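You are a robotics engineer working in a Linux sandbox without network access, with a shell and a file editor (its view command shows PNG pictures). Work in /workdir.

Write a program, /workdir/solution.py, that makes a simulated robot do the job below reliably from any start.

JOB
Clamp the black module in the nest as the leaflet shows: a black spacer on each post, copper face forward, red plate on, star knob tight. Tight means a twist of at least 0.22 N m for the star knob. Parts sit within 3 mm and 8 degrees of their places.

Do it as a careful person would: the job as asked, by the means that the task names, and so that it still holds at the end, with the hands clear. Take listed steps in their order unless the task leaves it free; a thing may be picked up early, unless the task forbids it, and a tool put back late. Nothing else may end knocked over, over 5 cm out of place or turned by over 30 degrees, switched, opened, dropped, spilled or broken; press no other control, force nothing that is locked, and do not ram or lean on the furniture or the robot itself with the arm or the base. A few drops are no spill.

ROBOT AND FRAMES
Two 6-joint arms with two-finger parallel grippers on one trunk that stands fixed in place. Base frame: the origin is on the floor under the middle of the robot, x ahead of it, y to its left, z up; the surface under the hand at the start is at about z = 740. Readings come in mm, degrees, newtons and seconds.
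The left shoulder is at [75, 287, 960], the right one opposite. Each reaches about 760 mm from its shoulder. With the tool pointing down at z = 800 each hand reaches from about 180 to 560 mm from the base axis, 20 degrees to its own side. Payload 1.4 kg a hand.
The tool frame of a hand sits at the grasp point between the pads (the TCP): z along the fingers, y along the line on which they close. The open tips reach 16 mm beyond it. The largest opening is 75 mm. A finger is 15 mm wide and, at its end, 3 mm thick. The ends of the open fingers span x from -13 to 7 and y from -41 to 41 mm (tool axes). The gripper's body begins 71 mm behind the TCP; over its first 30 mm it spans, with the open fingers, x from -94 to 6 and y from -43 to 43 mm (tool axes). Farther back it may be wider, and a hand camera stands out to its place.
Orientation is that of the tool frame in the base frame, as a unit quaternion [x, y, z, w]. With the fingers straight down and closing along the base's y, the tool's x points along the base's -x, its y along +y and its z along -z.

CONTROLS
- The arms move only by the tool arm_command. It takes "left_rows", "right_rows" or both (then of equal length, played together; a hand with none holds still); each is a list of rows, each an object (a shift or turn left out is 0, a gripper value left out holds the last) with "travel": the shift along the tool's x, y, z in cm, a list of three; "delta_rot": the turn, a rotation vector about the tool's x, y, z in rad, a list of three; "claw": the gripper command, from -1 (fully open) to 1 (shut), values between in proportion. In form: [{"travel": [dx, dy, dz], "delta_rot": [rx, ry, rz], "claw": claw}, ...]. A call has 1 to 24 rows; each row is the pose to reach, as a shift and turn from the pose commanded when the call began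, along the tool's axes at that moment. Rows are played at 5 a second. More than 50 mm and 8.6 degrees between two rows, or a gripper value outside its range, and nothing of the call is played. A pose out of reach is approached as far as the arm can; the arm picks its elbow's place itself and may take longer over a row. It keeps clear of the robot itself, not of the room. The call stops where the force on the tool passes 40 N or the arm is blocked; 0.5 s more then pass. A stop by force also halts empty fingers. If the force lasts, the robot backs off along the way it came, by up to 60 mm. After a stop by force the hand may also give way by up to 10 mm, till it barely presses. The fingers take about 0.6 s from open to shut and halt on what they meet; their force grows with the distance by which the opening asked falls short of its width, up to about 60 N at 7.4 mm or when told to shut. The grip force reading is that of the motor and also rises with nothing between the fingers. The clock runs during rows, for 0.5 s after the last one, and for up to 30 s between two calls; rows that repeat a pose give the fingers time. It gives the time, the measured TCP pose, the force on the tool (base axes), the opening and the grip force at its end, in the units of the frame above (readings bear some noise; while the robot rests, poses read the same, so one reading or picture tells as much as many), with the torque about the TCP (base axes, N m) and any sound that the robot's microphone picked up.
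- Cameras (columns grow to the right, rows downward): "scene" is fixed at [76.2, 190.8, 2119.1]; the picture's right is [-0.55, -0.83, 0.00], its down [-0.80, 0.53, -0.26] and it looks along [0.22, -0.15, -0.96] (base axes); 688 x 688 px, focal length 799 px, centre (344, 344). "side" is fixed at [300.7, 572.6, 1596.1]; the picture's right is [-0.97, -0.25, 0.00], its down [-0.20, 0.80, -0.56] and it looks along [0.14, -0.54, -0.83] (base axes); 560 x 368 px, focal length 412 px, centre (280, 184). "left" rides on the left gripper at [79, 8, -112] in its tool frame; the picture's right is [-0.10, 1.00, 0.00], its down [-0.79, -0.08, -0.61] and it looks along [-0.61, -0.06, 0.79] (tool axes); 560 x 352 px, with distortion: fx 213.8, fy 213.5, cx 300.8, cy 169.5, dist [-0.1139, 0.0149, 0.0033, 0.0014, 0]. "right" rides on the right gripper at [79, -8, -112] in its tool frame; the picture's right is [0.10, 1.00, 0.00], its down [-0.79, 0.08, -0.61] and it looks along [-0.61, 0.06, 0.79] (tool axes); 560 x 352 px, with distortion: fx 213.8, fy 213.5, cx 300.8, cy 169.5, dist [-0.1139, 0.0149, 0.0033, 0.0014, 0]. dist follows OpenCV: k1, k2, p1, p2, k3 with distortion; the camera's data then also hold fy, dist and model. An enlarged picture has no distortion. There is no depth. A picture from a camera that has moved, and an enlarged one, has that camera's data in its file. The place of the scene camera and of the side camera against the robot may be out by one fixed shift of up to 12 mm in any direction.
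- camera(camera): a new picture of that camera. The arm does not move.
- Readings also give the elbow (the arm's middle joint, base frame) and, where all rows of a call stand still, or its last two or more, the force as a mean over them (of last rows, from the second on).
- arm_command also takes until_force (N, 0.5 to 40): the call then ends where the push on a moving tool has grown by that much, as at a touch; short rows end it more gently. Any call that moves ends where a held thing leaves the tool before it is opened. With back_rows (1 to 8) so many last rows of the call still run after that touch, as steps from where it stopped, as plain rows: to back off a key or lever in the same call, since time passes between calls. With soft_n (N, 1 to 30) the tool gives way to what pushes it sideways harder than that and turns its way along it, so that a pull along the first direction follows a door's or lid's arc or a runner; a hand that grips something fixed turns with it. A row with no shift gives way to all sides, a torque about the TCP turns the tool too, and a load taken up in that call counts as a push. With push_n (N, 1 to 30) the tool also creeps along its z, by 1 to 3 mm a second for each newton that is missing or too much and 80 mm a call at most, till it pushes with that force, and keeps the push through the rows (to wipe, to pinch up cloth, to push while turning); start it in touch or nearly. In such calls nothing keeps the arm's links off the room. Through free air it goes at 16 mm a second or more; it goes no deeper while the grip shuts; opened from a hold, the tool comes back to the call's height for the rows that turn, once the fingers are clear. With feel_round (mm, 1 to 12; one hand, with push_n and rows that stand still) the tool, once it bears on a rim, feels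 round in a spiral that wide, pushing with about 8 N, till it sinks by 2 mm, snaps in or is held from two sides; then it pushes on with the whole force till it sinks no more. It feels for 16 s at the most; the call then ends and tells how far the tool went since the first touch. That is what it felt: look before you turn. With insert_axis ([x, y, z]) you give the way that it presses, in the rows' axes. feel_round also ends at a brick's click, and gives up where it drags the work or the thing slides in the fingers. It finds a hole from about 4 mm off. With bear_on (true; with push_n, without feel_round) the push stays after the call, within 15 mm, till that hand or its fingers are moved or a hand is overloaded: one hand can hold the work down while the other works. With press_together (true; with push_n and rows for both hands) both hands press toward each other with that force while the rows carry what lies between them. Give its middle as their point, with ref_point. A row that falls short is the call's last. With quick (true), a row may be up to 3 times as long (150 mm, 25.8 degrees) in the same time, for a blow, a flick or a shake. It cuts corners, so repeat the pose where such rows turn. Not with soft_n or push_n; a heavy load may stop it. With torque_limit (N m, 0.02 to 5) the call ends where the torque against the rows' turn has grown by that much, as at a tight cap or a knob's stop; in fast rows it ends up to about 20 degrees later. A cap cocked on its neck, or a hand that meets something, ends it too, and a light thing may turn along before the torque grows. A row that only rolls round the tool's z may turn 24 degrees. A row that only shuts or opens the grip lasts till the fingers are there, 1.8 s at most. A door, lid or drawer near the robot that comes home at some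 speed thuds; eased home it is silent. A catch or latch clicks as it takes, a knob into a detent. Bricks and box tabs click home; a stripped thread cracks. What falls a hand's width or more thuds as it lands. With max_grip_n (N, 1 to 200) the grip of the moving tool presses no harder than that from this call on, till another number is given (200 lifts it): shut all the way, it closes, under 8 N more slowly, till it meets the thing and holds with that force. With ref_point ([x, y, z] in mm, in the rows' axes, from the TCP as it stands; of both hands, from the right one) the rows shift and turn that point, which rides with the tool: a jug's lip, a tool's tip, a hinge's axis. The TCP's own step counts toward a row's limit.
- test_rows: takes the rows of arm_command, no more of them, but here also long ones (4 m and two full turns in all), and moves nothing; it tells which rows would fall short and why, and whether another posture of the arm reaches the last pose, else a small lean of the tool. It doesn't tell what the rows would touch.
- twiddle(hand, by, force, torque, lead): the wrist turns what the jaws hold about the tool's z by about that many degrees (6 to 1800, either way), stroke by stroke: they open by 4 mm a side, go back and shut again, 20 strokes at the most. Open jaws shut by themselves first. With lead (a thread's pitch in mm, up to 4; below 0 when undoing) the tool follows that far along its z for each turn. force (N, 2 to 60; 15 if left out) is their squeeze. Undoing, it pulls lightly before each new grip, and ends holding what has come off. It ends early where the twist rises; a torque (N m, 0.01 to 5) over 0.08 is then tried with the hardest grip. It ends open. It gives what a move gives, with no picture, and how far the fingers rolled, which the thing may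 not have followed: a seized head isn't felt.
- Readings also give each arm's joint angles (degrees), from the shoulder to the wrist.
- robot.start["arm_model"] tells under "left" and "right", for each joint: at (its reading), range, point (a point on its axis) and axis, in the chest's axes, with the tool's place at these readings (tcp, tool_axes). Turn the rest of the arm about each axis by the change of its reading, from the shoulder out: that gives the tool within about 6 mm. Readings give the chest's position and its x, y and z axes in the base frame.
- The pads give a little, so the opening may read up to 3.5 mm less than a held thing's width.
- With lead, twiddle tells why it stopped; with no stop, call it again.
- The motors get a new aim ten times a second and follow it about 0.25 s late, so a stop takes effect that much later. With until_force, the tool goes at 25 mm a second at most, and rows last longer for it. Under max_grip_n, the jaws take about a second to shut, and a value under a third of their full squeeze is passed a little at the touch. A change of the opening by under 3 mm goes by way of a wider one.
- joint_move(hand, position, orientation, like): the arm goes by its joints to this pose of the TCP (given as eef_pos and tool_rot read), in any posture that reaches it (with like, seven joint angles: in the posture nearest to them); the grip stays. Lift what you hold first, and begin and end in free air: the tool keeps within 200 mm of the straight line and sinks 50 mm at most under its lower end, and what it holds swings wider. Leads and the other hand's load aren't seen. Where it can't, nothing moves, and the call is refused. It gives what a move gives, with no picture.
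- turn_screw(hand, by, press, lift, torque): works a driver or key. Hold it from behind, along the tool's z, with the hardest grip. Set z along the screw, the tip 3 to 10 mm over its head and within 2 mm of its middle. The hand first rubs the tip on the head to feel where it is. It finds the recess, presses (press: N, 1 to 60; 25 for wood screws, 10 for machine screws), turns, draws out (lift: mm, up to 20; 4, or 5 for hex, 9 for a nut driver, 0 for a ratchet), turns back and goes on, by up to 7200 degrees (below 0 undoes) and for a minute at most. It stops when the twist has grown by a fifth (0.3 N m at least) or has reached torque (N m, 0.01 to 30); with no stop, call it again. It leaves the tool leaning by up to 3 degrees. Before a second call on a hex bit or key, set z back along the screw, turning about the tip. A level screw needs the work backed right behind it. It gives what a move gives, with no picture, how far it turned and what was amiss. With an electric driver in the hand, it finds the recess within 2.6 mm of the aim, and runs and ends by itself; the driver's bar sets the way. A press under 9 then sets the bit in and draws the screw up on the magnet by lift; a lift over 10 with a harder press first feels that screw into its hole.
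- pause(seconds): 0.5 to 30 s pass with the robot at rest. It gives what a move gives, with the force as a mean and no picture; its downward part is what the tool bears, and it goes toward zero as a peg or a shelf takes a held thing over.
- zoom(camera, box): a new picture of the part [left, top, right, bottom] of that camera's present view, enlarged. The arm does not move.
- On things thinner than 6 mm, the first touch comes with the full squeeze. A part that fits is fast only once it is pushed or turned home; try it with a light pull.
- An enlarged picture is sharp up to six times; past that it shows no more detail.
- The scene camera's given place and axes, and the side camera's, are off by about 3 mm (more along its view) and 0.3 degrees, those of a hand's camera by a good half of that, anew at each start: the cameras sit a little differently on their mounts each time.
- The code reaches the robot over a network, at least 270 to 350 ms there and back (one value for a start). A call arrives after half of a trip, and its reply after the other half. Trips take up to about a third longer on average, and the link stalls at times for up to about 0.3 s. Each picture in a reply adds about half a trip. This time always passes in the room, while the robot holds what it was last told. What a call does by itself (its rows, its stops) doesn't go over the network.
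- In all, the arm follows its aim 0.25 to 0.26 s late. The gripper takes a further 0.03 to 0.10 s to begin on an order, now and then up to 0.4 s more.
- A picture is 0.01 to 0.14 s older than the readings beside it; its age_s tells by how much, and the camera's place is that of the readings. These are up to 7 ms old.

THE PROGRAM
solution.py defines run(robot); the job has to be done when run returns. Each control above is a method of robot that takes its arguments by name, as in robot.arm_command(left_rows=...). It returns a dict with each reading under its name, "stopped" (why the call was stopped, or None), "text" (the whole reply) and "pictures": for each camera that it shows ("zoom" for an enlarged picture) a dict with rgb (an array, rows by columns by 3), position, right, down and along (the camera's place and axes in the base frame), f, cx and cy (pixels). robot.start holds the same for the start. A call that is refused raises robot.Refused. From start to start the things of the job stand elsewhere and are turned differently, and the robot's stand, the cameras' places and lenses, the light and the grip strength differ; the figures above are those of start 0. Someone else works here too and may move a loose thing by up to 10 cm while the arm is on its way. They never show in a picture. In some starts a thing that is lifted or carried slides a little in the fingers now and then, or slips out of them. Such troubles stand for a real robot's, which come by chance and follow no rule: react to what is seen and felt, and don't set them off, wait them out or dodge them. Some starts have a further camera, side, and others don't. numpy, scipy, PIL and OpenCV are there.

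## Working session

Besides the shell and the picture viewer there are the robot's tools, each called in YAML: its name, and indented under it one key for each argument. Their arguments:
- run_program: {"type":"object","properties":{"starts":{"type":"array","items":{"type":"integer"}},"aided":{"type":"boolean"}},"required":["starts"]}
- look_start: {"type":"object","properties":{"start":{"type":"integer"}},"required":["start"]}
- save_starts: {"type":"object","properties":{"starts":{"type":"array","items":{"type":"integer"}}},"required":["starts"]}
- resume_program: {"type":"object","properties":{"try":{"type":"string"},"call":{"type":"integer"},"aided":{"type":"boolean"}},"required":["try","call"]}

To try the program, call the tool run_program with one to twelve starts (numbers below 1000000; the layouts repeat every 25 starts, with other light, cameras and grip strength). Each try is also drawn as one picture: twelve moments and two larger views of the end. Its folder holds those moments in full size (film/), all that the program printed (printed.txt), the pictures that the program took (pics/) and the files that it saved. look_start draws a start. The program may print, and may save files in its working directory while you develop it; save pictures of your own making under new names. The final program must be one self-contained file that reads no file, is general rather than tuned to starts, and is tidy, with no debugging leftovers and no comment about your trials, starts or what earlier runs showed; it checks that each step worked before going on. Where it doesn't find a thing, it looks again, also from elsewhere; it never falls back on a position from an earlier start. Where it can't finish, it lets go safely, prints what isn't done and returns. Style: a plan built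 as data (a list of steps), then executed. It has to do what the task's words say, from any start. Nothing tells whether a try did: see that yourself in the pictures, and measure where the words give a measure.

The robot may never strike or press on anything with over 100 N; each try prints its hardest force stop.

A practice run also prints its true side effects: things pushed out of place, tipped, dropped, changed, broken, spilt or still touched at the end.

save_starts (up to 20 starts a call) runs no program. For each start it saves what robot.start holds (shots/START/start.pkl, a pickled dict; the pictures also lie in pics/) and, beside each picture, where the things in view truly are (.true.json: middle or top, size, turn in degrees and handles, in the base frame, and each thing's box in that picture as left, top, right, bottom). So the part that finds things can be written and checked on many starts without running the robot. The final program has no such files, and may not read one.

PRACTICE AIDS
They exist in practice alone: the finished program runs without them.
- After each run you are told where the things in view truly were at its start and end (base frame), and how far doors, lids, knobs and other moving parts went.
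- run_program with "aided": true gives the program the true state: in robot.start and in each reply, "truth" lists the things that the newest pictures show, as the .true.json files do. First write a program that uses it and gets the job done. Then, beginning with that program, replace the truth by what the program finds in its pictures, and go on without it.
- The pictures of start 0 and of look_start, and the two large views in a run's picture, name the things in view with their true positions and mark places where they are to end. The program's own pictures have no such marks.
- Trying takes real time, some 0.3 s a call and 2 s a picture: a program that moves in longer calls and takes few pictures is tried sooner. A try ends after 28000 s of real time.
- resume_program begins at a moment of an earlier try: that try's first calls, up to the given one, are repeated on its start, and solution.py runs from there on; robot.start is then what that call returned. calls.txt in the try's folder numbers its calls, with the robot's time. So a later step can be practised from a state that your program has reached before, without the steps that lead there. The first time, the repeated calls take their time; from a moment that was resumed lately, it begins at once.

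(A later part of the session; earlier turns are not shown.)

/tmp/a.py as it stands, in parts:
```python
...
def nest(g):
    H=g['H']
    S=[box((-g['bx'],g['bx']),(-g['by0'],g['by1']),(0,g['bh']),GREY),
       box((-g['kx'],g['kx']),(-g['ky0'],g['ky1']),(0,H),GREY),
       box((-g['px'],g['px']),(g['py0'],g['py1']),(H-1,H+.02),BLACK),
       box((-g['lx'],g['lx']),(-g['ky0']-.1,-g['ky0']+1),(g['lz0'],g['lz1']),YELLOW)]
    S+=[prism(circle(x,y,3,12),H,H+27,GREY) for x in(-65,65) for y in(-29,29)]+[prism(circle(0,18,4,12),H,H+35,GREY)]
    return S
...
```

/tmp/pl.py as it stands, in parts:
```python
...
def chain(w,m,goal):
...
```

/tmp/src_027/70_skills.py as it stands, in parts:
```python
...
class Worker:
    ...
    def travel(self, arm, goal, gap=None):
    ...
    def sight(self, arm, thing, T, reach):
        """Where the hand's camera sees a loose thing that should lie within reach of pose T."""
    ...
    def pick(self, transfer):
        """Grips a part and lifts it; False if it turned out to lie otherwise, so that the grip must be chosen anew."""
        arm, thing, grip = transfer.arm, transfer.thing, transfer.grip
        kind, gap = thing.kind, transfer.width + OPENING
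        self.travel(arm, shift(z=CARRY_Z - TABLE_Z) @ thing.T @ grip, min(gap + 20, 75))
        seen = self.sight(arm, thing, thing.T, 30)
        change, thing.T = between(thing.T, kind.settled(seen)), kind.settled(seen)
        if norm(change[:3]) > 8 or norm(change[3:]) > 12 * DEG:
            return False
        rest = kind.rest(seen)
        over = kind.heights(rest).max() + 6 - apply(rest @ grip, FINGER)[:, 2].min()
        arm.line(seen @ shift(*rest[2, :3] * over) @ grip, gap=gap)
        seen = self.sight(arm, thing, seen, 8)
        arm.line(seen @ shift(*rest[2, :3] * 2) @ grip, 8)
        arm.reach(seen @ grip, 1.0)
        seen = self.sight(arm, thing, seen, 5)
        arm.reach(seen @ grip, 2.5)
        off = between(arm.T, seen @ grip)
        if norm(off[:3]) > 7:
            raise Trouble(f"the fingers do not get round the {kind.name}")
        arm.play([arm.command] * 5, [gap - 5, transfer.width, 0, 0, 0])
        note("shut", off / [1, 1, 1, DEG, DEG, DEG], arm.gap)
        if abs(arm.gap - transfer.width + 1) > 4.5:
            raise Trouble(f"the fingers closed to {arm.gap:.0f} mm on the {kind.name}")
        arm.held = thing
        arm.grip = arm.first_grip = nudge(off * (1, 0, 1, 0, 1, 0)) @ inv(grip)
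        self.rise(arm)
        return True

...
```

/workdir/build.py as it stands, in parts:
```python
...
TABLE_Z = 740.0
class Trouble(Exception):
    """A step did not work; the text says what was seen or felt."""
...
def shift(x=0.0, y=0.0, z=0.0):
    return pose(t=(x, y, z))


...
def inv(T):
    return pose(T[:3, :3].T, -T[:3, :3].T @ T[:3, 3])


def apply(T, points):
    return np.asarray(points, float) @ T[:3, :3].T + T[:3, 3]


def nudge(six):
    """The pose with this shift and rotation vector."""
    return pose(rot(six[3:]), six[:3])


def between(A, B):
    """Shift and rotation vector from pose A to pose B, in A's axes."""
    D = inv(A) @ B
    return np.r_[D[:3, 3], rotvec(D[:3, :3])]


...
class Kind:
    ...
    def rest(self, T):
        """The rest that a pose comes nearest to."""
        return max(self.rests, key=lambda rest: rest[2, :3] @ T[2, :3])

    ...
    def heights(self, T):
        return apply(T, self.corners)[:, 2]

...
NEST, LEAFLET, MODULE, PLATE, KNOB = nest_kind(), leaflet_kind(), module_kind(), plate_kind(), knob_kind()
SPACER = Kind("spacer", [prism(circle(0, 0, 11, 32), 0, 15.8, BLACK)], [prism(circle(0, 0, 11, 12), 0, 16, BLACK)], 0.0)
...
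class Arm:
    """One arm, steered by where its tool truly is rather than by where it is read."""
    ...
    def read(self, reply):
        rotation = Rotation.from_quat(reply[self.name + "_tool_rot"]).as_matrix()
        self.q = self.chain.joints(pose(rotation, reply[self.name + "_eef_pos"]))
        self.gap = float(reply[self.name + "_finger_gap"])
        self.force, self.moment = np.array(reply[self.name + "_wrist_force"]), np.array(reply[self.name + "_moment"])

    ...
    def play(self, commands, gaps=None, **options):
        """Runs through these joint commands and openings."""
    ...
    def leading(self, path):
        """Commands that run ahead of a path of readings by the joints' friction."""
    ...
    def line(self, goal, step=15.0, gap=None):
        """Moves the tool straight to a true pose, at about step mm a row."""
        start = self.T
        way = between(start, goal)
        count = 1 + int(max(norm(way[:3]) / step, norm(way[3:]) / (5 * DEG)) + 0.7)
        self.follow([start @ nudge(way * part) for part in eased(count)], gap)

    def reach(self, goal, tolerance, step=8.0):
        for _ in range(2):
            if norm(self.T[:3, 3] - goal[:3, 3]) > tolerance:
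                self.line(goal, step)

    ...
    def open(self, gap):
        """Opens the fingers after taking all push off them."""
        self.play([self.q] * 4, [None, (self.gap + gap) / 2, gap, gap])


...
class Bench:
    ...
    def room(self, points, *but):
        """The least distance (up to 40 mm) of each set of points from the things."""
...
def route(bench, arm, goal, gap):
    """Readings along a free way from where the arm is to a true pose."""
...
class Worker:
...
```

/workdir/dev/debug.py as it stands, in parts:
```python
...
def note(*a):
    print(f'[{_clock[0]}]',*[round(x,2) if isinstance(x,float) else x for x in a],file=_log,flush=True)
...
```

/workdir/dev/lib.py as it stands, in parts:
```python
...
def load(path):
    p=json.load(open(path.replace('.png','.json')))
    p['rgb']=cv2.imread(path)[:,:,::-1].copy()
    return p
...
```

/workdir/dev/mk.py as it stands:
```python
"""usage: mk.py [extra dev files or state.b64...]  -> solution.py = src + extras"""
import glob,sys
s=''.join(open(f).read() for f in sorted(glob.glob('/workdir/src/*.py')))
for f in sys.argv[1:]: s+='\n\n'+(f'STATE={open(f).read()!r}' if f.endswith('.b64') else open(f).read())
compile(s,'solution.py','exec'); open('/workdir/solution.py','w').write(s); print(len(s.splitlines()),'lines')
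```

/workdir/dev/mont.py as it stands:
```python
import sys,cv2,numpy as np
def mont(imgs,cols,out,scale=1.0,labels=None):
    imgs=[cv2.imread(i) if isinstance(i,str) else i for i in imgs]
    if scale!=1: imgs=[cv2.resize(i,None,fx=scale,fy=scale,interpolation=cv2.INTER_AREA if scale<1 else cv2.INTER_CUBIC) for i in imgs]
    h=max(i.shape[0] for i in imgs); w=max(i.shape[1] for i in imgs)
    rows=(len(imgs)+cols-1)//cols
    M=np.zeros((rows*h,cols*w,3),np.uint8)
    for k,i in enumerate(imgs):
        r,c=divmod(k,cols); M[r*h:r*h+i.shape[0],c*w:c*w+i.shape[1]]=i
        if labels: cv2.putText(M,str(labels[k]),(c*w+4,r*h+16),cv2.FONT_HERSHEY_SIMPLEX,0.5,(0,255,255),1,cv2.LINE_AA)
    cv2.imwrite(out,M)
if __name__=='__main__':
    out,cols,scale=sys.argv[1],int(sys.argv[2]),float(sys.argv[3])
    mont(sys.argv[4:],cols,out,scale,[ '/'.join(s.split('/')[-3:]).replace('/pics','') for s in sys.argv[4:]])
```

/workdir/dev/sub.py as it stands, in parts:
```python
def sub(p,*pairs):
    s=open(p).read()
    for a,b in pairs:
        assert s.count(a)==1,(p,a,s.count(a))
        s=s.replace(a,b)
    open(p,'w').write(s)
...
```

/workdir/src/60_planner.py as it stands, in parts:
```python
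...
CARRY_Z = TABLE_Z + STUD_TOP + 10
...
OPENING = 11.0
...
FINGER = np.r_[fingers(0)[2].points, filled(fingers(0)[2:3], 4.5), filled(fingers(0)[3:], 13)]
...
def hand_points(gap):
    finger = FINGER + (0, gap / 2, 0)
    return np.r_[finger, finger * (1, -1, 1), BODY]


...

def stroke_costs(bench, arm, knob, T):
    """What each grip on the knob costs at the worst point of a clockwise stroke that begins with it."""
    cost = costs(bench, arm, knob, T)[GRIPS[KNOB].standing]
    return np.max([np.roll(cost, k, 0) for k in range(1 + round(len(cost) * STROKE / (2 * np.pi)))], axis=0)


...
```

View /tmp/m.png

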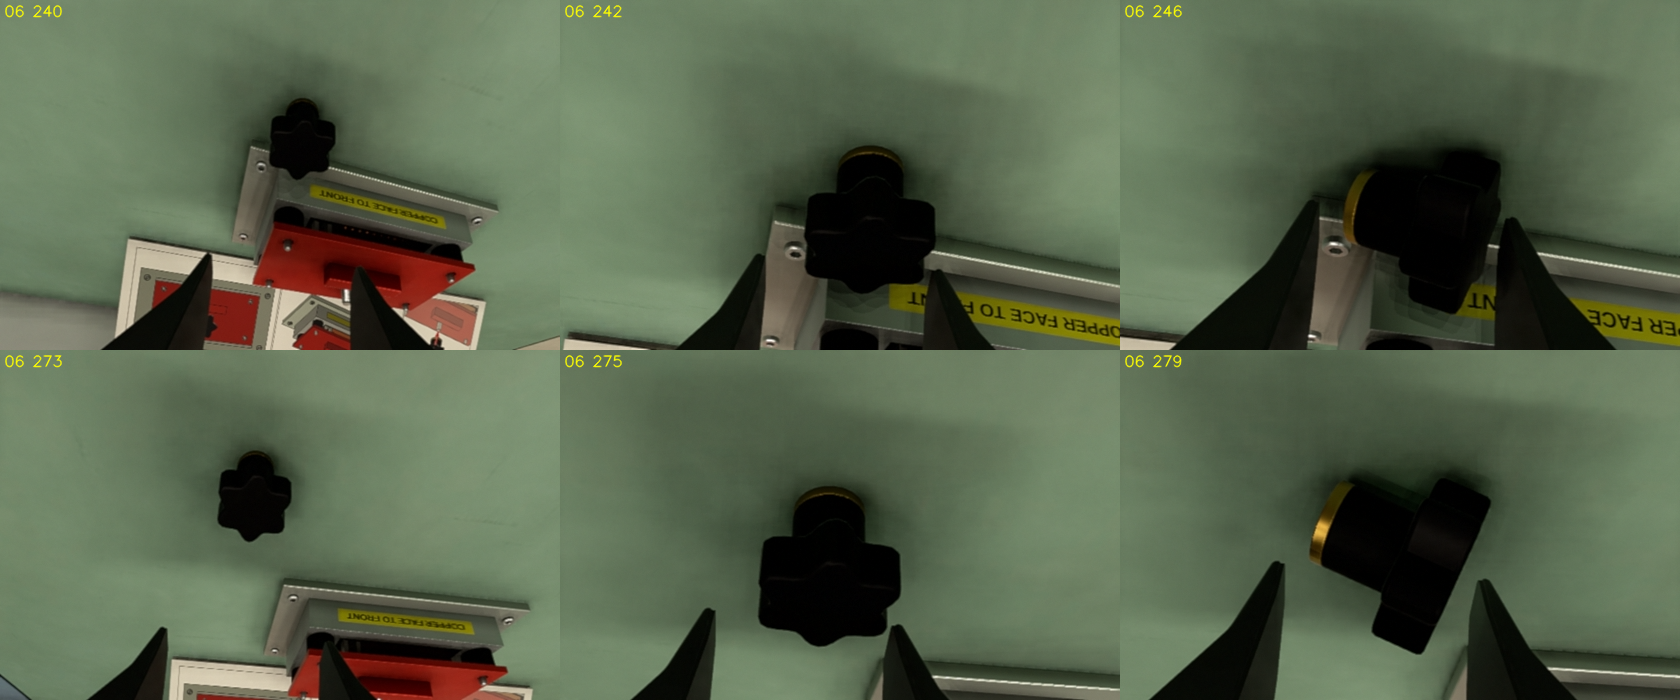

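```bash
cd /workdir && export OMP_NUM_THREADS=1; cat > /tmp/t2.py <<'E'
exec(open('/workdir/dev/lib.py').read())
import base64,zlib,re,sys
rows={}
for d in sorted(glob.glob(f'/workdir/runs/{sys.argv[1]}_start*')):
    st=sorted(glob.glob(d+'/state*.b64'),key=lambda s:int(re.findall(r'state(\d+)',s)[0]))[-1]
    S=pickle.loads(zlib.decompress(base64.b64decode(open(st).read())))
    mounts=dict(zip(('left','right'),[a['mount'] for a in S['arms']]))
    k=None
    for l in open(d+'/log.txt'):
        w=l.split()
        if w[1]=='transfer': kind,arm=w[2],w[3]; k=0; cur=[]
        elif w[1]=='fit' and w[3]=='sight': last=int(w[2]); share=float(w[4])
        elif w[1]=='sight' and k is not None:
            k+=1
            if k in(2,3) and share>.6:
                vT,f,c,g,T,_=pickle.load(open(f'{d}/f{last:03d}.pkl','rb'))
                tool=vT@inv(mounts[arm]); K={'spacer':SPACER,'knob':KNOB,'module':MODULE,'plate':PLATE}[kind]
                p=apply(inv(tool)@T,(0,-10,13) if kind=='plate' else K.middle)
                rows.setdefault((kind,k),[]).append((abs(p[1]),d[-3:],arm))
for key,v in sorted(rows.items()):
    a=np.array([x[0] for x in v]); print(key,len(a),np.percentile(a,[50,80,95,100]).round(1),[(round(x[0],1),x[1],x[2][0]) for x in sorted(v)[-4:]])
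E
python3 /tmp/t2.py 029; python3 /tmp/t2.py 017
```

```text
('knob', 2) 16 [1.1 1.9 5.5 5.9] [(np.float64(1.9), '113', 'r'), (np.float64(4.0), '106', 'r'), (np.float64(5.3), '106', 'r'), (np.float64(5.9), '106', 'r')]
('knob', 3) 14 [1.2 1.9 3.5 3.6] [(np.float64(1.7), '109', 'l'), (np.float64(2.1), '107', 'r'), (np.float64(3.4), '113', 'r'), (np.float64(3.6), '106', 'r')]
('module', 2) 16 [1.1 1.5 2.3 3.1] [(np.float64(1.5), '105', 'r'), (np.float64(1.7), '101', 'l'), (np.float64(2.0), '106', 'r'), (np.float64(3.1), '111', 'l')]
('module', 3) 16 [0.8 1.4 1.8 1.8] [(np.float64(1.4), '105', 'r'), (np.float64(1.7), '107', 'r'), (np.float64(1.8), '103', 'r'), (np.float64(1.8), '111', 'r')]
('plate', 2) 18 [0.9 1.7 2.7 6.1] [(np.float64(1.9), '111', 'r'), (np.float64(2.1), '105', 'r'), (np.float64(2.1), '113', 'l'), (np.float64(6.1), '106', 'r')]
('plate', 3) 18 [0.7 2.1 2.4 2.6] [(np.float64(2.2), '105', 'r'), (np.float64(2.3), '106', 'r'), (np.float64(2.3), '113', 'l'), (np.float64(2.6), '111', 'r')]
('spacer', 2) 49 [0.6 1.4 1.8 2.1] [(np.float64(1.7), '106', 'l'), (np.float64(1.9), '109', 'l'), (np.float64(2.1), '106', 'r'), (np.float64(2.1), '106', 'r')]
('spacer', 3) 49 [0.6 1.4 2.3 2.7] [(np.float64(2.1), '107', 'r'), (np.float64(2.5), '113', 'l'), (np.float64(2.7), '101', 'r'), (np.float64(2.7), '106', 'r')]
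('knob', 2) 10 [1.4 2.  2.5 2.7] [(np.float64(1.9), 't50', 'l'), (np.float64(2.0), 't77', 'r'), (np.float64(2.2), 't58', 'r'), (np.float64(2.7), 't51', 'l')]
('knob', 3) 10 [1.  1.1 2.3 3.2] [(np.float64(1.1), 't60', 'r'), (np.float64(1.1), 't62', 'r'), (np.float64(1.2), 't51', 'l'), (np.float64(3.2), 't59', 'l')]
('module', 2) 16 [1.  1.9 2.3 2.6] [(np.float64(1.9), 't53', 'r'), (np.float64(2.0), 't58', 'r'), (np.float64(2.2), 't60', 'l'), (np.float64(2.6), 't59', 'l')]
('module', 3) 15 [0.5 1.  1.3 1.4] [(np.float64(1.0), 't50', 'r'), (np.float64(1.2), 't77', 'r'), (np.float64(1.3), 't59', 'l'), (np.float64(1.4), 't58', 'r')]
('plate', 2) 14 [0.8 1.2 2.7 2.8] [(np.float64(1.2), 't50', 'r'), (np.float64(1.3), 't62', 'r'), (np.float64(2.7), 't50', 'l'), (np.float64(2.8), 't51', 'r')]
('plate', 3) 14 [1.  1.4 2.  2. ] [(np.float64(1.3), 't64', 'l'), (np.float64(1.5), 't59', 'r'), (np.float64(1.9), 't59', 'r'), (np.float64(2.0), 't60', 'r')]
('spacer', 2) 50 [0.7 1.5 1.9 2.5] [(np.float64(1.9), 't53', 'l'), (np.float64(1.9), 't82', 'r'), (np.float64(2.2), 't64', 'l'), (np.float64(2.5), 't50', 'l')]
('spacer', 3) 47 [0.6 1.3 2.2 2.7] [(np.float64(2.2), 't64', 'l'), (np.float64(2.2), 't62', 'r'), (np.float64(2.4), 't64', 'l'), (np.float64(2.7), 't60', 'l')]
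```

```bash
cd /workdir && python3 - <<'E'
exec(open('dev/sub.py').read())
sub('src/60_planner.py',('''def stroke_costs(''','''def roomiest_gap(bench, thing, tool, width):
    """The opening that keeps the fingers farthest both from a thing of this width and from its neighbours."""
    def clearance(gap):
        points = apply(tool, hand_points(gap))
        return min((gap - width) / 2, bench.room(np.r_[points, points + (0, 0, 25)], thing) + OPENING / 2 - 3)
    return max(np.minimum(width + OPENING + np.arange(0, 11, 2), 75), key=clearance)


def stroke_costs('''))
sub('src/70_skills.py',('''        kind, gap = thing.kind, transfer.width + OPENING
        self.travel(arm, shift(z=CARRY_Z - TABLE_Z) @ thing.T @ grip, min(gap + 20, 75))
''','''        kind, width = thing.kind, transfer.width
        self.travel(arm, shift(z=CARRY_Z - TABLE_Z) @ thing.T @ grip, min(width + OPENING + 20, 75))
'''),('''        rest = kind.rest(seen)
        over = kind.heights(rest).max() + 6 - apply(rest @ grip, FINGER)[:, 2].min()
        arm.line(seen @ shift(*rest[2, :3] * over) @ grip, gap=gap)
        seen = self.sight(arm, thing, seen, 8)
''','''        rest, gap = kind.rest(seen), roomiest_gap(self.bench, thing, thing.T @ grip, width)
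        hover = shift(*rest[2, :3] * (kind.heights(rest).max() + 6 - apply(rest @ grip, FINGER)[:, 2].min())) @ grip
        arm.line(seen @ hover, gap=gap)
        seen = self.sight(arm, thing, seen, 8)
        if abs(between(arm.T, seen @ hover)[1]) > (gap - width) / 2 - 3.5:
            arm.reach(seen @ hover, 1.5)
'''),('[gap - 5, transfer.width, 0, 0, 0]','[(gap + width) / 2, width, 0, 0, 0]'),('abs(arm.gap - transfer.width + 1)','abs(arm.gap - width + 1)'))
E
cat > dev/p10.py <<'E'
# practice probe: log each joint's lag after every move
_play=Arm.play; _lags=[]
def _p(self,commands,gaps=None,**o):
    q0,c0=self.q.copy(),self.command.copy()
    try: _play(self,commands,gaps,**o)
    finally:
        _lags.append((self.name,sys._getframe(2).f_code.co_name,sys._getframe(1).f_code.co_name,q0,c0,np.array(commands),self.q.copy(),self.command_known,self.held and self.held.kind.name,self.chain.load(self.q),_clock[0]))
        pickle.dump(_lags,open('lags.pkl','wb'))
Arm.play=_p
E
python3 dev/mk.py dev/debug.py dev/p10.py
```

```text
1688 lines
```

run_program:
  starts: [106,113,114,127]

```text
start 106: the program ran to its end; ended at 770 s after 347 calls; force stops 0; side effects: none; picture: runs/030_start106/film.png
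truly, at the start (base frame, mm): sample module middle [464.0, 34.0, 761.0], turned -111.0 degrees; clamp plate middle [495.0, -400.0, 750.0], turned 38.0 degrees; nest spacer middle [413.0, -167.0, 748.0], turned 157.0 degrees; nest spacer middle [553.0, 125.0, 748.0], turned -170.0 degrees; nest spacer middle [396.0, -56.0, 748.0], turned 28.0 degrees; nest spacer middle [529.0, 14.0, 748.0], turned 118.0 degrees; star knob middle [473.0, -196.0, 757.0], turned -110.0 degrees; electronic load middle [483.0, 620.0, 799.0], turned -90.0 degrees
truly, at the end (base frame, mm): sample module middle [535.0, -123.0, 771.0], turned -90.0 degrees; clamp plate middle [553.0, -122.0, 802.0], turned -90.0 degrees; nest spacer middle [582.0, -188.0, 784.0], turned 149.0 degrees; nest spacer middle [524.0, -188.0, 784.0], turned 149.0 degrees; nest spacer middle [582.0, -58.0, 784.0], turned 19.0 degrees; nest spacer middle [524.0, -58.0, 784.0], turned 106.0 degrees; star knob middle [571.0, -123.0, 815.0], turned -170.0 degrees; electronic load middle [483.0, 620.0, 799.0], turned -90.0 degrees
The module is clamped and the knob is tight.

start 113: the program ran to its end; ended at 809 s after 353 calls; force stops 0; side effects: none; picture: runs/030_start113/film.png
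truly, at the start (base frame, mm): sample module middle [330.0, -59.0, 761.0], turned -132.0 degrees; clamp plate middle [540.0, -279.0, 750.0], turned 76.0 degrees; nest spacer middle [597.0, 293.0, 748.0], turned 143.0 degrees; nest spacer middle [347.0, 213.0, 748.0], turned -140.0 degrees; nest spacer middle [356.0, 151.0, 748.0], turned 127.0 degrees; nest spacer middle [307.0, 53.0, 748.0], turned -30.0 degrees; star knob middle [430.0, -209.0, 757.0], turned -124.0 degrees; long sleeve middle [398.0, -675.0, 773.0], turned -90.0 degrees; long sleeve middle [463.0, -675.0, 773.0], turned -90.0 degrees; nest leaflet middle [626.0, 37.0, 873.0], turned -92.0 degrees
truly, at the end (base frame, mm): sample module middle [435.0, 27.0, 771.0], turned -90.0 degrees; clamp plate middle [452.0, 27.0, 802.0], turned -90.0 degrees; nest spacer middle [424.0, -38.0, 784.0], turned 151.0 degrees; nest spacer middle [482.0, 92.0, 784.0], turned -154.0 degrees; nest spacer middle [424.0, 92.0, 784.0], turned 133.0 degrees; nest spacer middle [482.0, -38.0, 784.0], turned -50.0 degrees; star knob middle [471.0, 27.0, 815.0], turned -138.0 degrees; long sleeve middle [398.0, -675.0, 773.0], turned -90.0 degrees; electronic load middle [383.0, 770.0, 799.0], turned -90.0 degrees; long sleeve middle [463.0, -675.0, 773.0], turned -90.0 degrees
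The module is clamped and the knob is tight.

start 114: the program ran to its end; ended at 871 s after 403 calls; force stops 0; side effects: none; picture: runs/030_start114/film.png
truly, at the start (base frame, mm): sample module middle [493.0, -83.0, 761.0], turned 121.0 degrees; clamp plate middle [469.0, -217.0, 750.0], turned 154.0 degrees; nest spacer middle [572.0, 398.0, 748.0], turned 91.0 degrees; nest spacer middle [429.0, 377.0, 748.0], turned -40.0 degrees; nest spacer middle [459.0, 124.0, 748.0], turned -87.0 degrees; nest spacer middle [445.0, 256.0, 748.0], turned 106.0 degrees; star knob middle [415.0, 9.0, 757.0], turned 24.0 degrees; long sleeve middle [498.0, -625.0, 773.0], turned -90.0 degrees; long sleeve middle [563.0, -625.0, 773.0], turned -90.0 degrees
truly, at the end (base frame, mm): sample module middle [535.0, 77.0, 771.0], turned -90.0 degrees; clamp plate middle [552.0, 78.0, 802.0], turned -90.0 degrees; nest spacer middle [524.0, 12.0, 784.0], turned 49.0 degrees; nest spacer middle [582.0, 12.0, 784.0], turned -91.0 degrees; nest spacer middle [524.0, 143.0, 784.0], turned -102.0 degrees; nest spacer middle [582.0, 142.0, 784.0], turned 92.0 degrees; star knob middle [571.0, 77.0, 815.0], turned -4.0 degrees; long sleeve middle [498.0, -625.0, 773.0], turned -90.0 degrees
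The module is clamped and the knob is tight.

start 127: the program ran to its end; ended at 771 s after 334 calls; force stops 0; side effects: none; picture: runs/030_start127/film.png
truly, at the start (base frame, mm): sample module middle [345.0, 41.0, 761.0], turned -64.0 degrees; clamp plate middle [390.0, -362.0, 750.0], turned 172.0 degrees; nest spacer middle [539.0, 303.0, 748.0], turned 141.0 degrees; nest spacer middle [414.0, 312.0, 748.0], turned 64.0 degrees; nest spacer middle [577.0, 197.0, 748.0], turned -168.0 degrees; nest spacer middle [350.0, 137.0, 748.0], turned 156.0 degrees; star knob middle [328.0, -214.0, 757.0], turned 170.0 degrees; electronic load middle [383.0, 670.0, 799.0], turned -90.0 degrees; nest leaflet middle [642.0, -71.0, 873.0], turned -87.0 degrees
truly, at the end (base frame, mm): sample module middle [435.0, -73.0, 771.0], turned -90.0 degrees; clamp plate middle [453.0, -72.0, 802.0], turned -90.0 degrees; nest spacer middle [424.0, -8.0, 784.0], turned 110.0 degrees; nest spacer middle [482.0, -138.0, 784.0], turned 23.0 degrees; nest spacer middle [424.0, -138.0, 784.0], turned -159.0 degrees; nest spacer middle [482.0, -8.0, 784.0], turned 156.0 degrees; star knob middle [471.0, -73.0, 815.0], turned 105.0 degrees; electronic load middle [383.0, 670.0, 799.0], turned -90.0 degrees; long sleeve middle [398.0, -775.0, 773.0], turned -90.0 degrees
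Trouble (put a spacer on post 2): the spacer is not where it was seen
The module is clamped and the knob is tight.
```

```bash
cd /workdir && export OMP_NUM_THREADS=1; cat > /tmp/t3.py <<'E'
import pickle,glob,numpy as np,sys
DEG=np.pi/180; np.set_printoptions(precision=2,suppress=True,linewidth=200)
for d in sorted(glob.glob(f'/workdir/runs/{sys.argv[1]}_start*')):
    L=pickle.load(open(d+'/lags.pkl','rb'))
    for name in('left','right'):
        P=[[] for _ in range(6)]; N=[[] for _ in range(6)]
        for n,who2,who,q0,c0,C,q,known,held,load,clock in L:
            if n!=name or not known or not(who=='travel' or who=='follow' and who2=='line') or len(C)<4: continue
            lag=(C[-1]-q)/DEG; way=(C[-1]-C[len(C)//2])/DEG; last=(C[-1]-C[-3])/DEG
            for j in range(6):
                if abs(way[j])>2 and way[j]*last[j]>0: (P if way[j]>0 else N)[j].append(lag[j])
        f=lambda v:f'{np.median(v):5.2f}±{np.percentile(v,84)/2-np.percentile(v,16)/2:.2f}' if len(v)>1 else '    -     '
        print(d[-3:],name[0],'+',*[f(v) for v in P],[len(v) for v in P]); print(d[-3:],name[0],'-',*[f(v) for v in N])
E
python3 /tmp/t3.py 030; python3 /tmp/t2.py 030 | sed 's/np.float64//g'; python3 dev/stat.py 030 | head -4
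```

```text
106 l +  0.24±0.02  0.80±0.16  0.53±0.26  0.23±0.15  0.54±0.01  0.31±0.00 [4, 3, 4, 5, 2, 2]
106 l - -0.35±0.03 -0.61±0.14 -0.38±0.16 -0.45±0.26 -0.51±0.02 -0.36±0.14
106 r +  0.19±0.09  0.62±0.15  0.56±0.30  0.30±0.34  0.50±0.15  0.46±0.19 [8, 14, 11, 17, 5, 6]
106 r - -0.26±0.07 -0.67±0.10 -0.49±0.42 -0.57±0.30 -0.40±0.08 -0.46±0.24
113 l +  0.28±0.17  0.49±0.16  0.54±0.19  0.20±0.16  0.37±0.10  0.33±0.08 [8, 11, 9, 13, 5, 7]
113 l - -0.24±0.12 -0.61±0.18 -0.40±0.31 -0.52±0.21 -0.35±0.09 -0.31±0.16
113 r +  0.25±0.05  0.74±0.20  0.33±0.10  0.51±0.15  0.31±0.11  0.23±0.15 [8, 13, 7, 13, 5, 6]
113 r - -0.34±0.09 -0.67±0.17 -0.72±0.30 -0.41±0.22 -0.26±0.15 -0.29±0.25
114 l +  0.29±0.09  0.62±0.24  0.38±0.23  0.31±0.43  0.41±0.08  0.35±0.19 [12, 15, 10, 20, 6, 8]
114 l - -0.38±0.10 -0.63±0.26 -0.56±0.48 -0.46±0.19 -0.44±0.07 -0.42±0.23
114 r +  0.31±0.07  0.80±0.24  0.29±0.34  0.51±0.26  0.40±0.07  0.44±0.16 [6, 5, 7, 10, 3, 6]
114 r - -0.35±0.11 -0.83±0.33 -0.88±0.63 -0.43±0.23 -0.63±0.03 -0.37±0.11
127 l +  0.18±0.10  0.72±0.28  0.43±0.15  0.33±0.22  0.42±0.15  0.35±0.18 [8, 13, 8, 15, 5, 7]
127 l - -0.22±0.05 -0.81±0.19 -0.81±0.27 -0.54±0.24 -0.40±0.07 -0.43±0.14
127 r +  0.22±0.09  0.70±0.13  0.55±0.21  0.37±0.31  0.35±0.12  0.35±0.11 [6, 7, 4, 9, 3, 6]
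127 r - -0.21±0.06 -0.71±0.15 -0.70±0.23 -0.28±0.18 -0.41±0.03 -0.31±0.13
('knob', 2) 4 [1.6 2.2 2.3 2.4] [((0.8), '113', 'r'), ((1.2), '114', 'l'), ((2.1), '106', 'r'), ((2.4), '127', 'r')]
('knob', 3) 4 [0.9 1.9 2.5 2.6] [((0.0), '106', 'r'), ((0.4), '113', 'r'), ((1.4), '114', 'l'), ((2.6), '127', 'r')]
('module', 2) 5 [0.7 0.9 1.2 1.3] [((0.6), '114', 'l'), ((0.7), '127', 'r'), ((0.8), '106', 'r'), ((1.3), '113', 'r')]
('module', 3) 5 [1.  1.2 1.3 1.4] [((0.9), '113', 'r'), ((1.0), '127', 'r'), ((1.1), '114', 'l'), ((1.4), '106', 'r')]
('plate', 2) 6 [1.1 1.3 1.6 1.7] [((1.1), '113', 'l'), ((1.1), '127', 'r'), ((1.3), '106', 'r'), ((1.7), '113', 'r')]
('plate', 3) 6 [1.5 1.8 3.  3.5] [((1.3), '127', 'r'), ((1.6), '113', 'r'), ((1.8), '113', 'l'), ((3.5), '106', 'r')]
('spacer', 2) 17 [1.1 1.5 2.4 3.2] [((1.5), '114', 'l'), ((1.9), '106', 'r'), ((2.2), '114', 'l'), ((3.2), '114', 'l')]
('spacer', 3) 17 [1.  1.4 2.1 2.4] [((1.5), '114', 'l'), ((1.8), '127', 'l'), ((2.1), '114', 'l'), ((2.4), '114', 'l')]
030_start106 
030_start113 [246]wigg:knob
030_start114 [85]wigg:spacer [114]wigg:spacer [191]wigg:module [270]wigg:knob [282]wigg:knob [294]wigg:knob
030_start127 [64]wigg:spacer [75]TROU:spacer
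```

```bash
cd /workdir && for d in runs/017_start* runs/029_start* runs/030_start*; do sed -n '/STEP 7/,/STEP 8/p' $d/log.txt | awk -v d=${d: -3} '/transfer/{t=$4" "$6} /above|trimmed|down|wiggled|seen \[/{ sub(/^\[[0-9]+\] /,""); if($1=="above"){ if(l) print l; s=$0; sub(/^[^]]*\] /,"",s); l=d" "t" aim"s } else { s=$0; sub(/\].*/,"]",s); gsub(/ +/," ",s); sub(/trimmed/,"t",s); sub(/down/,"d",s); sub(/wiggled/,"w",s); l=l" "s } } END{print l}'; done | cut -c1-200
```

```text
t50 left 33 aim[0. 0.] t [-0.3 0.3 15.3] d [-0.3 1.1 8.4] w [0.8 5.5 8.5] seen [0.8 5.4 8.4]
t50 left 33 aim[ 0.1 -0.6] t [-0.3 0.1 14.7] d [1.9 1. 8.1] w [2.8 3.6 8.2] seen [2.7 3.6 7.6]
t50 left 33 aim[ 1. -1.] t [-0.4 0.1 15.3] d [ 0.1 -0.7 7.5] w [ 0.6 -0.2 0.7] d [ 1.2 -0.7 0.1] seen [ 1.1 -0.7 -0.3]
t51 left 10 aim[0. 0.] t [ 0.2 -0.3 14.9] d [1.1 0.7 5.1] d [ 0.6 1.3 -0.2] seen [ 0.5 1.4 -0. ]
t53 right 10 aim[0. 0.] t [ 0.1 0.6 15.3] d [ 1.2 -0.6 7.2] d [-0. -1.2 6.8] w [-0.3 -0.8 7. ] seen [ 0.3 -0.4 6.7]
t53 right 10 aim[0. 0.] t [ 0.3 0.2 17.2] d [0.5 0. 6.9] d [ 0. -0.6 6.3] w [-0.3 0. 6.5] seen [ 0.1 -0.5 6.9]
t53 right 10 aim[1.8 0. ] t [-0.4 0. 14.1] d [ 2.3 -1.3 7.1] d [ 2.4 -1.3 6.8] w [ 1.7 -1.1 6.8] seen [ 2.2 -0.8 6.7]
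t53 right 10 aim[-1.8  0. ] t [ 0.5 -0.2 14.7] d [-1.9 -0.3 6.9] d [-1.7 -0.3 6.5] w [-1.8 2.4 -1.1] seen [ 0. 1. -0.1]
t55 right 27 aim[0. 0.] t [ 0.2 -0.5 15.5] d [-0.2 -0. 7.6] w [ 0.5 -0.8 0.8] d [ 0.5 -0.9 0.3] seen [ 0.3 -1. 0.2]

t58 right 20 aim[0. 0.] t [-0.1 0.2 17.7] d [ 0.6 -0.5 4.4] d [0.8 0.2 0.3] seen [ 0.2 -0.1 0.1]
t59 left 20 aim[0. 0.] t [-0.4 -0.2 18.2] d [-0.2 0.1 1.2] d [-0.2 0.3 0. ] seen [0.4 0.3 0.4]
t60 right 20 aim[0. 0.] t [ 0. 0.5 17.7] d [ 0.3 -0.3 4.6] d [ 0.5 -0.4 -0.1] seen [ 0.5 -0.9 -0.2]
t62 right 20 aim[0. 0.] t [-0. -0.2 17.5] d [ 0.2 -0.5 6.1] d [ 0.4 0.2 -0.5] seen [ 0.2 0.1 -0.6]
t64 left 27 aim[0. 0.] t [ 0.1 -0.9 13.7] d [ 2.2 -0. 2.4] d [1.4 0.5 1. ] seen [1. 0.5 0.8]
t77 right 10 aim[0. 0.] t [ 0.1 -0.1 15.5] d [ 1.4 -1.1 6.5] d [ 0.3 -1.5 5.7] w [ 0.2 0.6 -1.7] seen [-0.2 0.8 -2.2]

100 left 27 aim[0. 0.] t [-0.1 -0.6 12.2] d [-0.1 0.4 5.3] d [-0.5 0.1 -0.5] seen [-0.9 -0.1 -1.1]
101 left 10 aim[0. 0.] t [ 0.2 -0.5 18.6] d [ 0.2 -1.5 8.8] w [ 1.3 -0.2 1.4] d [1.2 0. 1.7] seen [0.8 0.2 0.7]
103 right 10 aim[0. 0.] t [-0.7 -0.7 14.8] d [1.3 1.2 4.4] d [-0.2 0.6 -0.1] seen [-0.2 -0.1 -0.4]
105 right 27 aim[0. 0.] t [-0.5 0. 17.1] d [-0.9 0.8 8.1] w [-1. 4.3 8.1] seen [-0.5 4.4 8.3]
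105 right 27 aim[ 0.5 -0.4] t [ 0.5 -0.6 17.7] d [1.2 0.1 7.6] w [ 1.6 -0.3 0.8] d [ 0.4 -0.9 0.4] seen [ 0.7 -0.5 0.4]
106 right 20 aim[0. 0.] t [ 0.9 -0.2 13.1] d [-1.1 3.8 13.3] w [-2.2 2.4 8.8] seen [-1.6 2.8 9.2]
106 right 20 aim[ 0.5 -1.9] t [-0.9 1. 24.9] d [0.4 0.1 7.7] w [3.4 1.8 7.5] seen [3.5 2. 7.5]
106 right 20 aim[ 2.1 -2. ] t [ 0.6 -0.1 19. ] d [ 2. 0.9 10.5] w [ 2. -0.1 6.9] d [ 1.4 0.4 -0.2] seen [ 2.3 1. -0.6]
107 right 10 aim[0. 0.] t [ 0.2 -0.1 14.6] d [-0.4 0. 3.5] d [-0.6 0.6 -1.5] seen [-0.8 0.2 -1.5]
108 right 20 aim[0. 0.] t [ 0.1 -0.4 13.2] d [-0.9 -0.8 4.7] d [ 0.3 -0.1 -1.3] seen [ 0.6 0. -1.3]
109 left 20 aim[0. 0.] t [-0.2 -0.4 16.4] d [-0.5 -0.1 5.5] d [ 0.1 -0.2 0.5] seen [0.8 0.4 0. ]
110 right 20 aim[0. 0.] t [ 0.2 -0.2 14.2] d [-0.1 -0.6 6.8] d [ 0.4 -1.4 -0.5] seen [-0.4 -0.4 -0.4]
111 left 20 aim[0. 0.] t [-0.1 -0.5 16.9] d [-0.9 -0.3 3. ] d [ 1.5 -1.1 -1.1] seen [ 1.7 -1. -1.1]
112 right 20 aim[0. 0.] t [ 0.3 -0.6 13.4] d [-1.4 -0.3 7. ] d [-0.4 -0.3 0.2] seen [-0.2 0.2 0.3]
113 right 20 aim[0. 0.] t [-0.1 -0.6 11.3] d [-0.1 0.2 6.9] d [-0.8 -0.6 5.7] w [0.2 0.6 5.6] seen [-0.1 0.4 5.8]
113 right 20 aim[0. 0.] t [ 0. 0.7 12.7] d [-0.5 1.1 7.6] w [-2. 1.9 7.7] seen [-2. 1.9 7.8]
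113 right 20 aim[ 2.1 -0.6] t [-0.5 -0.4 17.5] d [ 1.5 -0.6 7.8] w [-1. 1.5 7.6] seen [-0.8 1.5 7.6]
113 right 20 aim[-1.4 -0.3] t [ 0.6 -1.1 12. ] d [-0.5 -0.6 4.3] d [-0.5 0.1 0. ] seen [-0.5 -0.1 -0.5]
106 right 27 aim[0. 0.] t [ 0. -0.4 13.7] d [-0.1 -0.2 3.5] d [ 0.1 -0.3 -0. ] seen [ 0.6 -0.1 0.1]
113 right 20 aim[0. 0.] t [ 0.1 -0.4 10.4] d [-0.3 0.5 7.5] w [0.7 0.8 0.2] d [-0.1 0.8 -0.2] seen [-0.6 0.8 -0.5]
114 left 27 aim[0. 0.] t [ 0.1 -0.1 9.4] d [ 0.1 -0.1 8.2] w [1.6 3. 8.4] seen [1.8 1.8 7.6]
114 left 27 aim[-0.   0.1] t [-0.3 0.9 16.5] d [1.8 1. 7.9] w [1.2 2.2 8.3] seen [2.1 1.4 8.4]
114 left 27 aim[ 0.8 -0.4] t [ 0.6 -1.4 12.4] d [0. 0.1 7.7] w [-1.1 0.7 0.1] d [1.2 0.1 0.5] seen [ 1.3 -0.2 0.3]
127 right 10 aim[0. 0.] t [ 0.1 0.4 16. ] d [-0.1 0.1 4.1] d [-0.1 0.5 0.4] seen [0.2 0.5 0.3]
```

```bash
cd /workdir && cat > dev/p11.py <<'E'
# practice probe: let go of each spacer once, somewhere on the way; stop after the spacers
_travel=Worker.travel; _dropped=[]
def _t(self,a,goal,gap=None):
    n=sum(t.kind is SPACER and t.fixed for t in self.bench.things)
    if a.held is not None and a.held.kind is SPACER and n not in _dropped:
        _dropped.append(n)
        rng=np.random.default_rng(int(abs(self.robot.start['left_eef_pos'][0]*10))+len(_dropped)+int(1000*self.robot.start['pictures']['scene']['f']))
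        way=route(self.bench,a,goal,a.gap); frac=max(rng.uniform(-.4,1.0),0); k=min(int(frac*len(way)),len(way))
        if k: a.play(a.leading(way[:k]))
        M=a.T@a.grip; lean=rng.uniform(-10,10)
        a.line(a.T@nudge([0,0,0,0,lean*DEG,0]))
        h=a.held; a.held=None
        a.play([a.command]*4,a.gap+25)
        a.play([a.command]*4,0); a.held=h; note('DROPPED',frac,lean,M[:3,3],(inv(self.bench.nest.T)@M)[:3,3])
        raise Trouble('let go on purpose')
    return _travel(self,a,goal,gap)
Worker.travel=_t
_bp=build_plan
def build_plan(): return _bp()[:5]
ATTEMPTS=4
E
python3 dev/mk.py dev/debug.py dev/p11.py
```

```text
1699 lines
```

run_program:
  starts: [125,126,128,129,130,131]

```text
start 125: the program ran to its end; ended at 562 s after 257 calls; force stops 0; side effects: none; picture: runs/031_start125/film.png
truly, at the start (base frame, mm): sample module middle [440.0, -179.0, 761.0], turned -173.0 degrees; clamp plate middle [491.0, -267.0, 750.0], turned 170.0 degrees; nest spacer middle [478.0, 379.0, 748.0], turned 25.0 degrees; nest spacer middle [421.0, 319.0, 748.0], turned 32.0 degrees; nest spacer middle [454.0, 30.0, 748.0], turned 23.0 degrees; nest spacer middle [446.0, 175.0, 748.0], turned -136.0 degrees; star knob middle [445.0, -105.0, 757.0], turned -23.0 degrees; long sleeve middle [498.0, -675.0, 773.0], turned -90.0 degrees; electronic load middle [483.0, 770.0, 799.0], turned -90.0 degrees
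truly, at the end (base frame, mm): sample module middle [440.0, -179.0, 761.0], turned -173.0 degrees; clamp plate middle [491.0, -267.0, 750.0], turned 170.0 degrees; nest spacer middle [582.0, 92.0, 784.0], turned -2.0 degrees; nest spacer middle [582.0, -38.0, 784.0], turned -12.0 degrees; nest spacer middle [537.0, 13.0, 777.0], turned 65.0 degrees; nest spacer middle [473.0, 156.0, 751.0], turned -120.0 degrees; star knob middle [445.0, -105.0, 757.0], turned -23.0 degrees
Trouble (put a spacer on post 1): let go on purpose
Trouble (put a spacer on post 2): let go on purpose
Trouble (put a spacer on post 2): the spacer is not where it was seen
Trouble (put a spacer on post 3): the spacer is not where it was seen
Trouble (put a spacer on post 3): let go on purpose
Trouble (put a spacer on post 3): the spacer is not where it was seen
Trouble (put a spacer on post 3): no spacer is to be seen
Not done: put a spacer on post 3; put a spacer on post 4

start 126: the program ran to its end; ended at 421 s after 183 calls; force stops 0; side effects: none; picture: runs/031_start126/film.png
truly, at the start (base frame, mm): sample module middle [322.0, 36.0, 761.0], turned 67.0 degrees; clamp plate middle [422.0, -220.0, 750.0], turned -124.0 degrees; nest spacer middle [359.0, 176.0, 748.0], turned 74.0 degrees; nest spacer middle [476.0, 199.0, 748.0], turned -172.0 degrees; nest spacer middle [382.0, 21.0, 748.0], turned 86.0 degrees; nest spacer middle [318.0, 170.0, 748.0], turned 6.0 degrees; star knob middle [292.0, -120.0, 757.0], turned -14.0 degrees; nest leaflet middle [631.0, 72.0, 873.0], turned -86.0 degrees
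truly, at the end (base frame, mm): sample module middle [322.0, 36.0, 761.0], turned 67.0 degrees; clamp plate middle [422.0, -220.0, 750.0], turned -124.0 degrees; nest spacer middle [471.0, 444.0, 751.0], turned 65.0 degrees; nest spacer middle [497.0, 294.0, 748.0], turned -168.0 degrees; nest spacer middle [382.0, 21.0, 748.0], turned 86.0 degrees; nest spacer middle [482.0, 92.0, 784.0], turned 2.0 degrees; star knob middle [292.0, -120.0, 757.0], turned -14.0 degrees; long sleeve middle [398.0, -675.0, 773.0], turned -90.0 degrees; electronic load middle [383.0, 770.0, 799.0], turned -90.0 degrees; long sleeve middle [463.0, -675.0, 773.0], turned -90.0 degrees
Trouble (put a spacer on post 1): let go on purpose
Trouble (put a spacer on post 2): the spacer is not where it was seen
Trouble (put a spacer on post 2): the spacer is not where it was seen
Trouble (put a spacer on post 2): the spacer is not where it was seen
Trouble (put a spacer on post 2): the spacer is not where it was seen
Not done: put a spacer on post 2; put a spacer on post 3; put a spacer on post 4

start 128: the program ran to its end; ended at 822 s after 345 calls; force stops 0; side effects: none; picture: runs/031_start128/film.png
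truly, at the start (base frame, mm): sample module middle [339.0, -299.0, 761.0], turned -109.0 degrees; clamp plate middle [485.0, -368.0, 750.0], turned 69.0 degrees; nest spacer middle [317.0, -129.0, 748.0], turned -82.0 degrees; nest spacer middle [417.0, 126.0, 748.0], turned 121.0 degrees; nest spacer middle [489.0, 247.0, 748.0], turned 35.0 degrees; nest spacer middle [338.0, 124.0, 748.0], turned 149.0 degrees; star knob middle [343.0, -210.0, 757.0], turned -21.0 degrees; electronic load middle [383.0, 670.0, 799.0], turned -90.0 degrees; nest leaflet middle [636.0, -32.0, 873.0], turned -90.0 degrees
truly, at the end (base frame, mm): sample module middle [339.0, -299.0, 761.0], turned -109.0 degrees; clamp plate middle [485.0, -368.0, 750.0], turned 69.0 degrees; nest spacer middle [433.0, -98.0, 777.0], turned -119.0 degrees; nest spacer middle [482.0, -138.0, 784.0], turned 87.0 degrees; nest spacer middle [424.0, -8.0, 784.0], turned 59.0 degrees; nest spacer middle [482.0, -8.0, 784.0], turned 140.0 degrees; star knob middle [343.0, -210.0, 757.0], turned -21.0 degrees; electronic load middle [383.0, 670.0, 799.0], turned -90.0 degrees; long sleeve middle [398.0, -775.0, 773.0], turned -90.0 degrees
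Trouble (put a spacer on post 1): let go on purpose
Trouble (put a spacer on post 2): let go on purpose
Trouble (put a spacer on post 3): the spacer is not where it was seen
Trouble (put a spacer on post 3): let go on purpose
Trouble (put a spacer on post 4): the spacer is not where it was seen
Trouble (put a spacer on post 4): no spacer is to be seen
Trouble (put a spacer on post 4): no spacer is to be seen
Trouble (put a spacer on post 4): the spacer is not where it was seen
Not done: put a spacer on post 4

start 129: the program ran to its end; ended at 645 s after 296 calls; force stops 0; side effects: none; picture: runs/031_start129/film.png
truly, at the start (base frame, mm): sample module middle [367.0, -59.0, 761.0], turned -29.0 degrees; clamp plate middle [418.0, -438.0, 750.0], turned 146.0 degrees; nest spacer middle [469.0, 32.0, 748.0], turned 170.0 degrees; nest spacer middle [337.0, 156.0, 748.0], turned -6.0 degrees; nest spacer middle [447.0, -297.0, 748.0], turned 179.0 degrees; nest spacer middle [512.0, 22.0, 748.0], turned 76.0 degrees; star knob middle [361.0, -228.0, 757.0], turned -92.0 degrees; electronic load middle [433.0, 620.0, 799.0], turned -90.0 degrees; nest leaflet middle [693.0, -153.0, 873.0], turned -92.0 degrees
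truly, at the end (base frame, mm): sample module middle [367.0, -59.0, 761.0], turned -29.0 degrees; clamp plate middle [418.0, -438.0, 750.0], turned 146.0 degrees; nest spacer middle [487.0, 174.0, 751.0], turned 123.0 degrees; nest spacer middle [532.0, -188.0, 784.0], turned -35.0 degrees; nest spacer middle [532.0, -58.0, 784.0], turned -141.0 degrees; nest spacer middle [474.0, -58.0, 784.0], turned 74.0 degrees; star knob middle [361.0, -228.0, 757.0], turned -92.0 degrees; electronic load middle [433.0, 620.0, 799.0], turned -90.0 degrees
Trouble (put a spacer on post 1): let go on purpose
Trouble (put a spacer on post 2): let go on purpose
Trouble (put a spacer on post 2): the spacer is not where it was seen
Trouble (put a spacer on post 3): the spacer is not where it was seen
Trouble (put a spacer on post 3): let go on purpose
Trouble (put a spacer on post 4): the spacer is not where it was seen
Trouble (put a spacer on post 4): no spacer is to be seen
Trouble (put a spacer on post 4): no spacer is to be seen
Trouble (put a spacer on post 4): no spacer is to be seen
Not done: put a spacer on post 4

start 130: the program ran to its end; ended at 681 s after 298 calls; force stops 0; side effects: none; picture: runs/031_start130/film.png
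truly, at the start (base frame, mm): sample module middle [583.0, 237.0, 761.0], turned 154.0 degrees; clamp plate middle [520.0, -331.0, 750.0], turned -69.0 degrees; nest spacer middle [441.0, 177.0, 748.0], turned 136.0 degrees; nest spacer middle [384.0, 123.0, 748.0], turned 5.0 degrees; nest spacer middle [484.0, 82.0, 748.0], turned 44.0 degrees; nest spacer middle [402.0, -110.0, 748.0], turned -117.0 degrees; star knob middle [408.0, 1.0, 757.0], turned 89.0 degrees
truly, at the end (base frame, mm): sample module middle [583.0, 237.0, 761.0], turned 154.0 degrees; clamp plate middle [520.0, -331.0, 750.0], turned -69.0 degrees; nest spacer middle [430.0, 174.0, 751.0], turned -153.0 degrees; nest spacer middle [394.0, 135.0, 751.0], turned -46.0 degrees; nest spacer middle [582.0, -138.0, 784.0], turned 21.0 degrees; nest spacer middle [582.0, -8.0, 784.0], turned -113.0 degrees; star knob middle [408.0, 1.0, 757.0], turned 89.0 degrees; electronic load middle [483.0, 670.0, 799.0], turned -90.0 degrees
Trouble (put a spacer on post 1): let go on purpose
Trouble (put a spacer on post 2): let go on purpose
Trouble (put a spacer on post 3): the spacer is not where it was seen
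Trouble (put a spacer on post 3): let go on purpose
Trouble (put a spacer on post 3): no spacer is to be seen
Trouble (put a spacer on post 3): the spacer is not where it was seen
Not done: put a spacer on post 3; put a spacer on post 4

start 131: the program ran to its end; ended at 639 s after 303 calls; force stops 0; side effects: none; picture: runs/031_start131/film.png
truly, at the start (base frame, mm): sample module middle [464.0, 33.0, 761.0], turned -111.0 degrees; clamp plate middle [495.0, -400.0, 750.0], turned 38.0 degrees; nest spacer middle [413.0, -167.0, 748.0], turned 157.0 degrees; nest spacer middle [553.0, 124.0, 748.0], turned -170.0 degrees; nest spacer middle [396.0, -56.0, 748.0], turned 28.0 degrees; nest spacer middle [529.0, 14.0, 748.0], turned 118.0 degrees; star knob middle [473.0, -196.0, 757.0], turned -110.0 degrees; electronic load middle [483.0, 620.0, 799.0], turned -90.0 degrees; nest leaflet middle [733.0, -109.0, 873.0], turned -89.0 degrees
truly, at the end (base frame, mm): sample module middle [464.0, 33.0, 761.0], turned -111.0 degrees; clamp plate middle [495.0, -400.0, 750.0], turned 38.0 degrees; nest spacer middle [582.0, -188.0, 784.0], turned 176.0 degrees; nest spacer middle [524.0, -58.0, 784.0], turned 177.0 degrees; nest spacer middle [582.0, -58.0, 784.0], turned -13.0 degrees; nest spacer middle [617.0, 49.0, 751.0], turned 1.0 degrees; star knob middle [473.0, -196.0, 757.0], turned -110.0 degrees; electronic load middle [483.0, 620.0, 799.0], turned -90.0 degrees
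Trouble (put a spacer on post 1): let go on purpose
Trouble (put a spacer on post 2): let go on purpose
Trouble (put a spacer on post 3): let go on purpose
Trouble (put a spacer on post 4): no spacer is to be seen
Trouble (put a spacer on post 4): no spacer is to be seen
Trouble (put a spacer on post 4): no spacer is to be seen
Trouble (put a spacer on post 4): no spacer is to be seen
Not done: put a spacer on post 4
```

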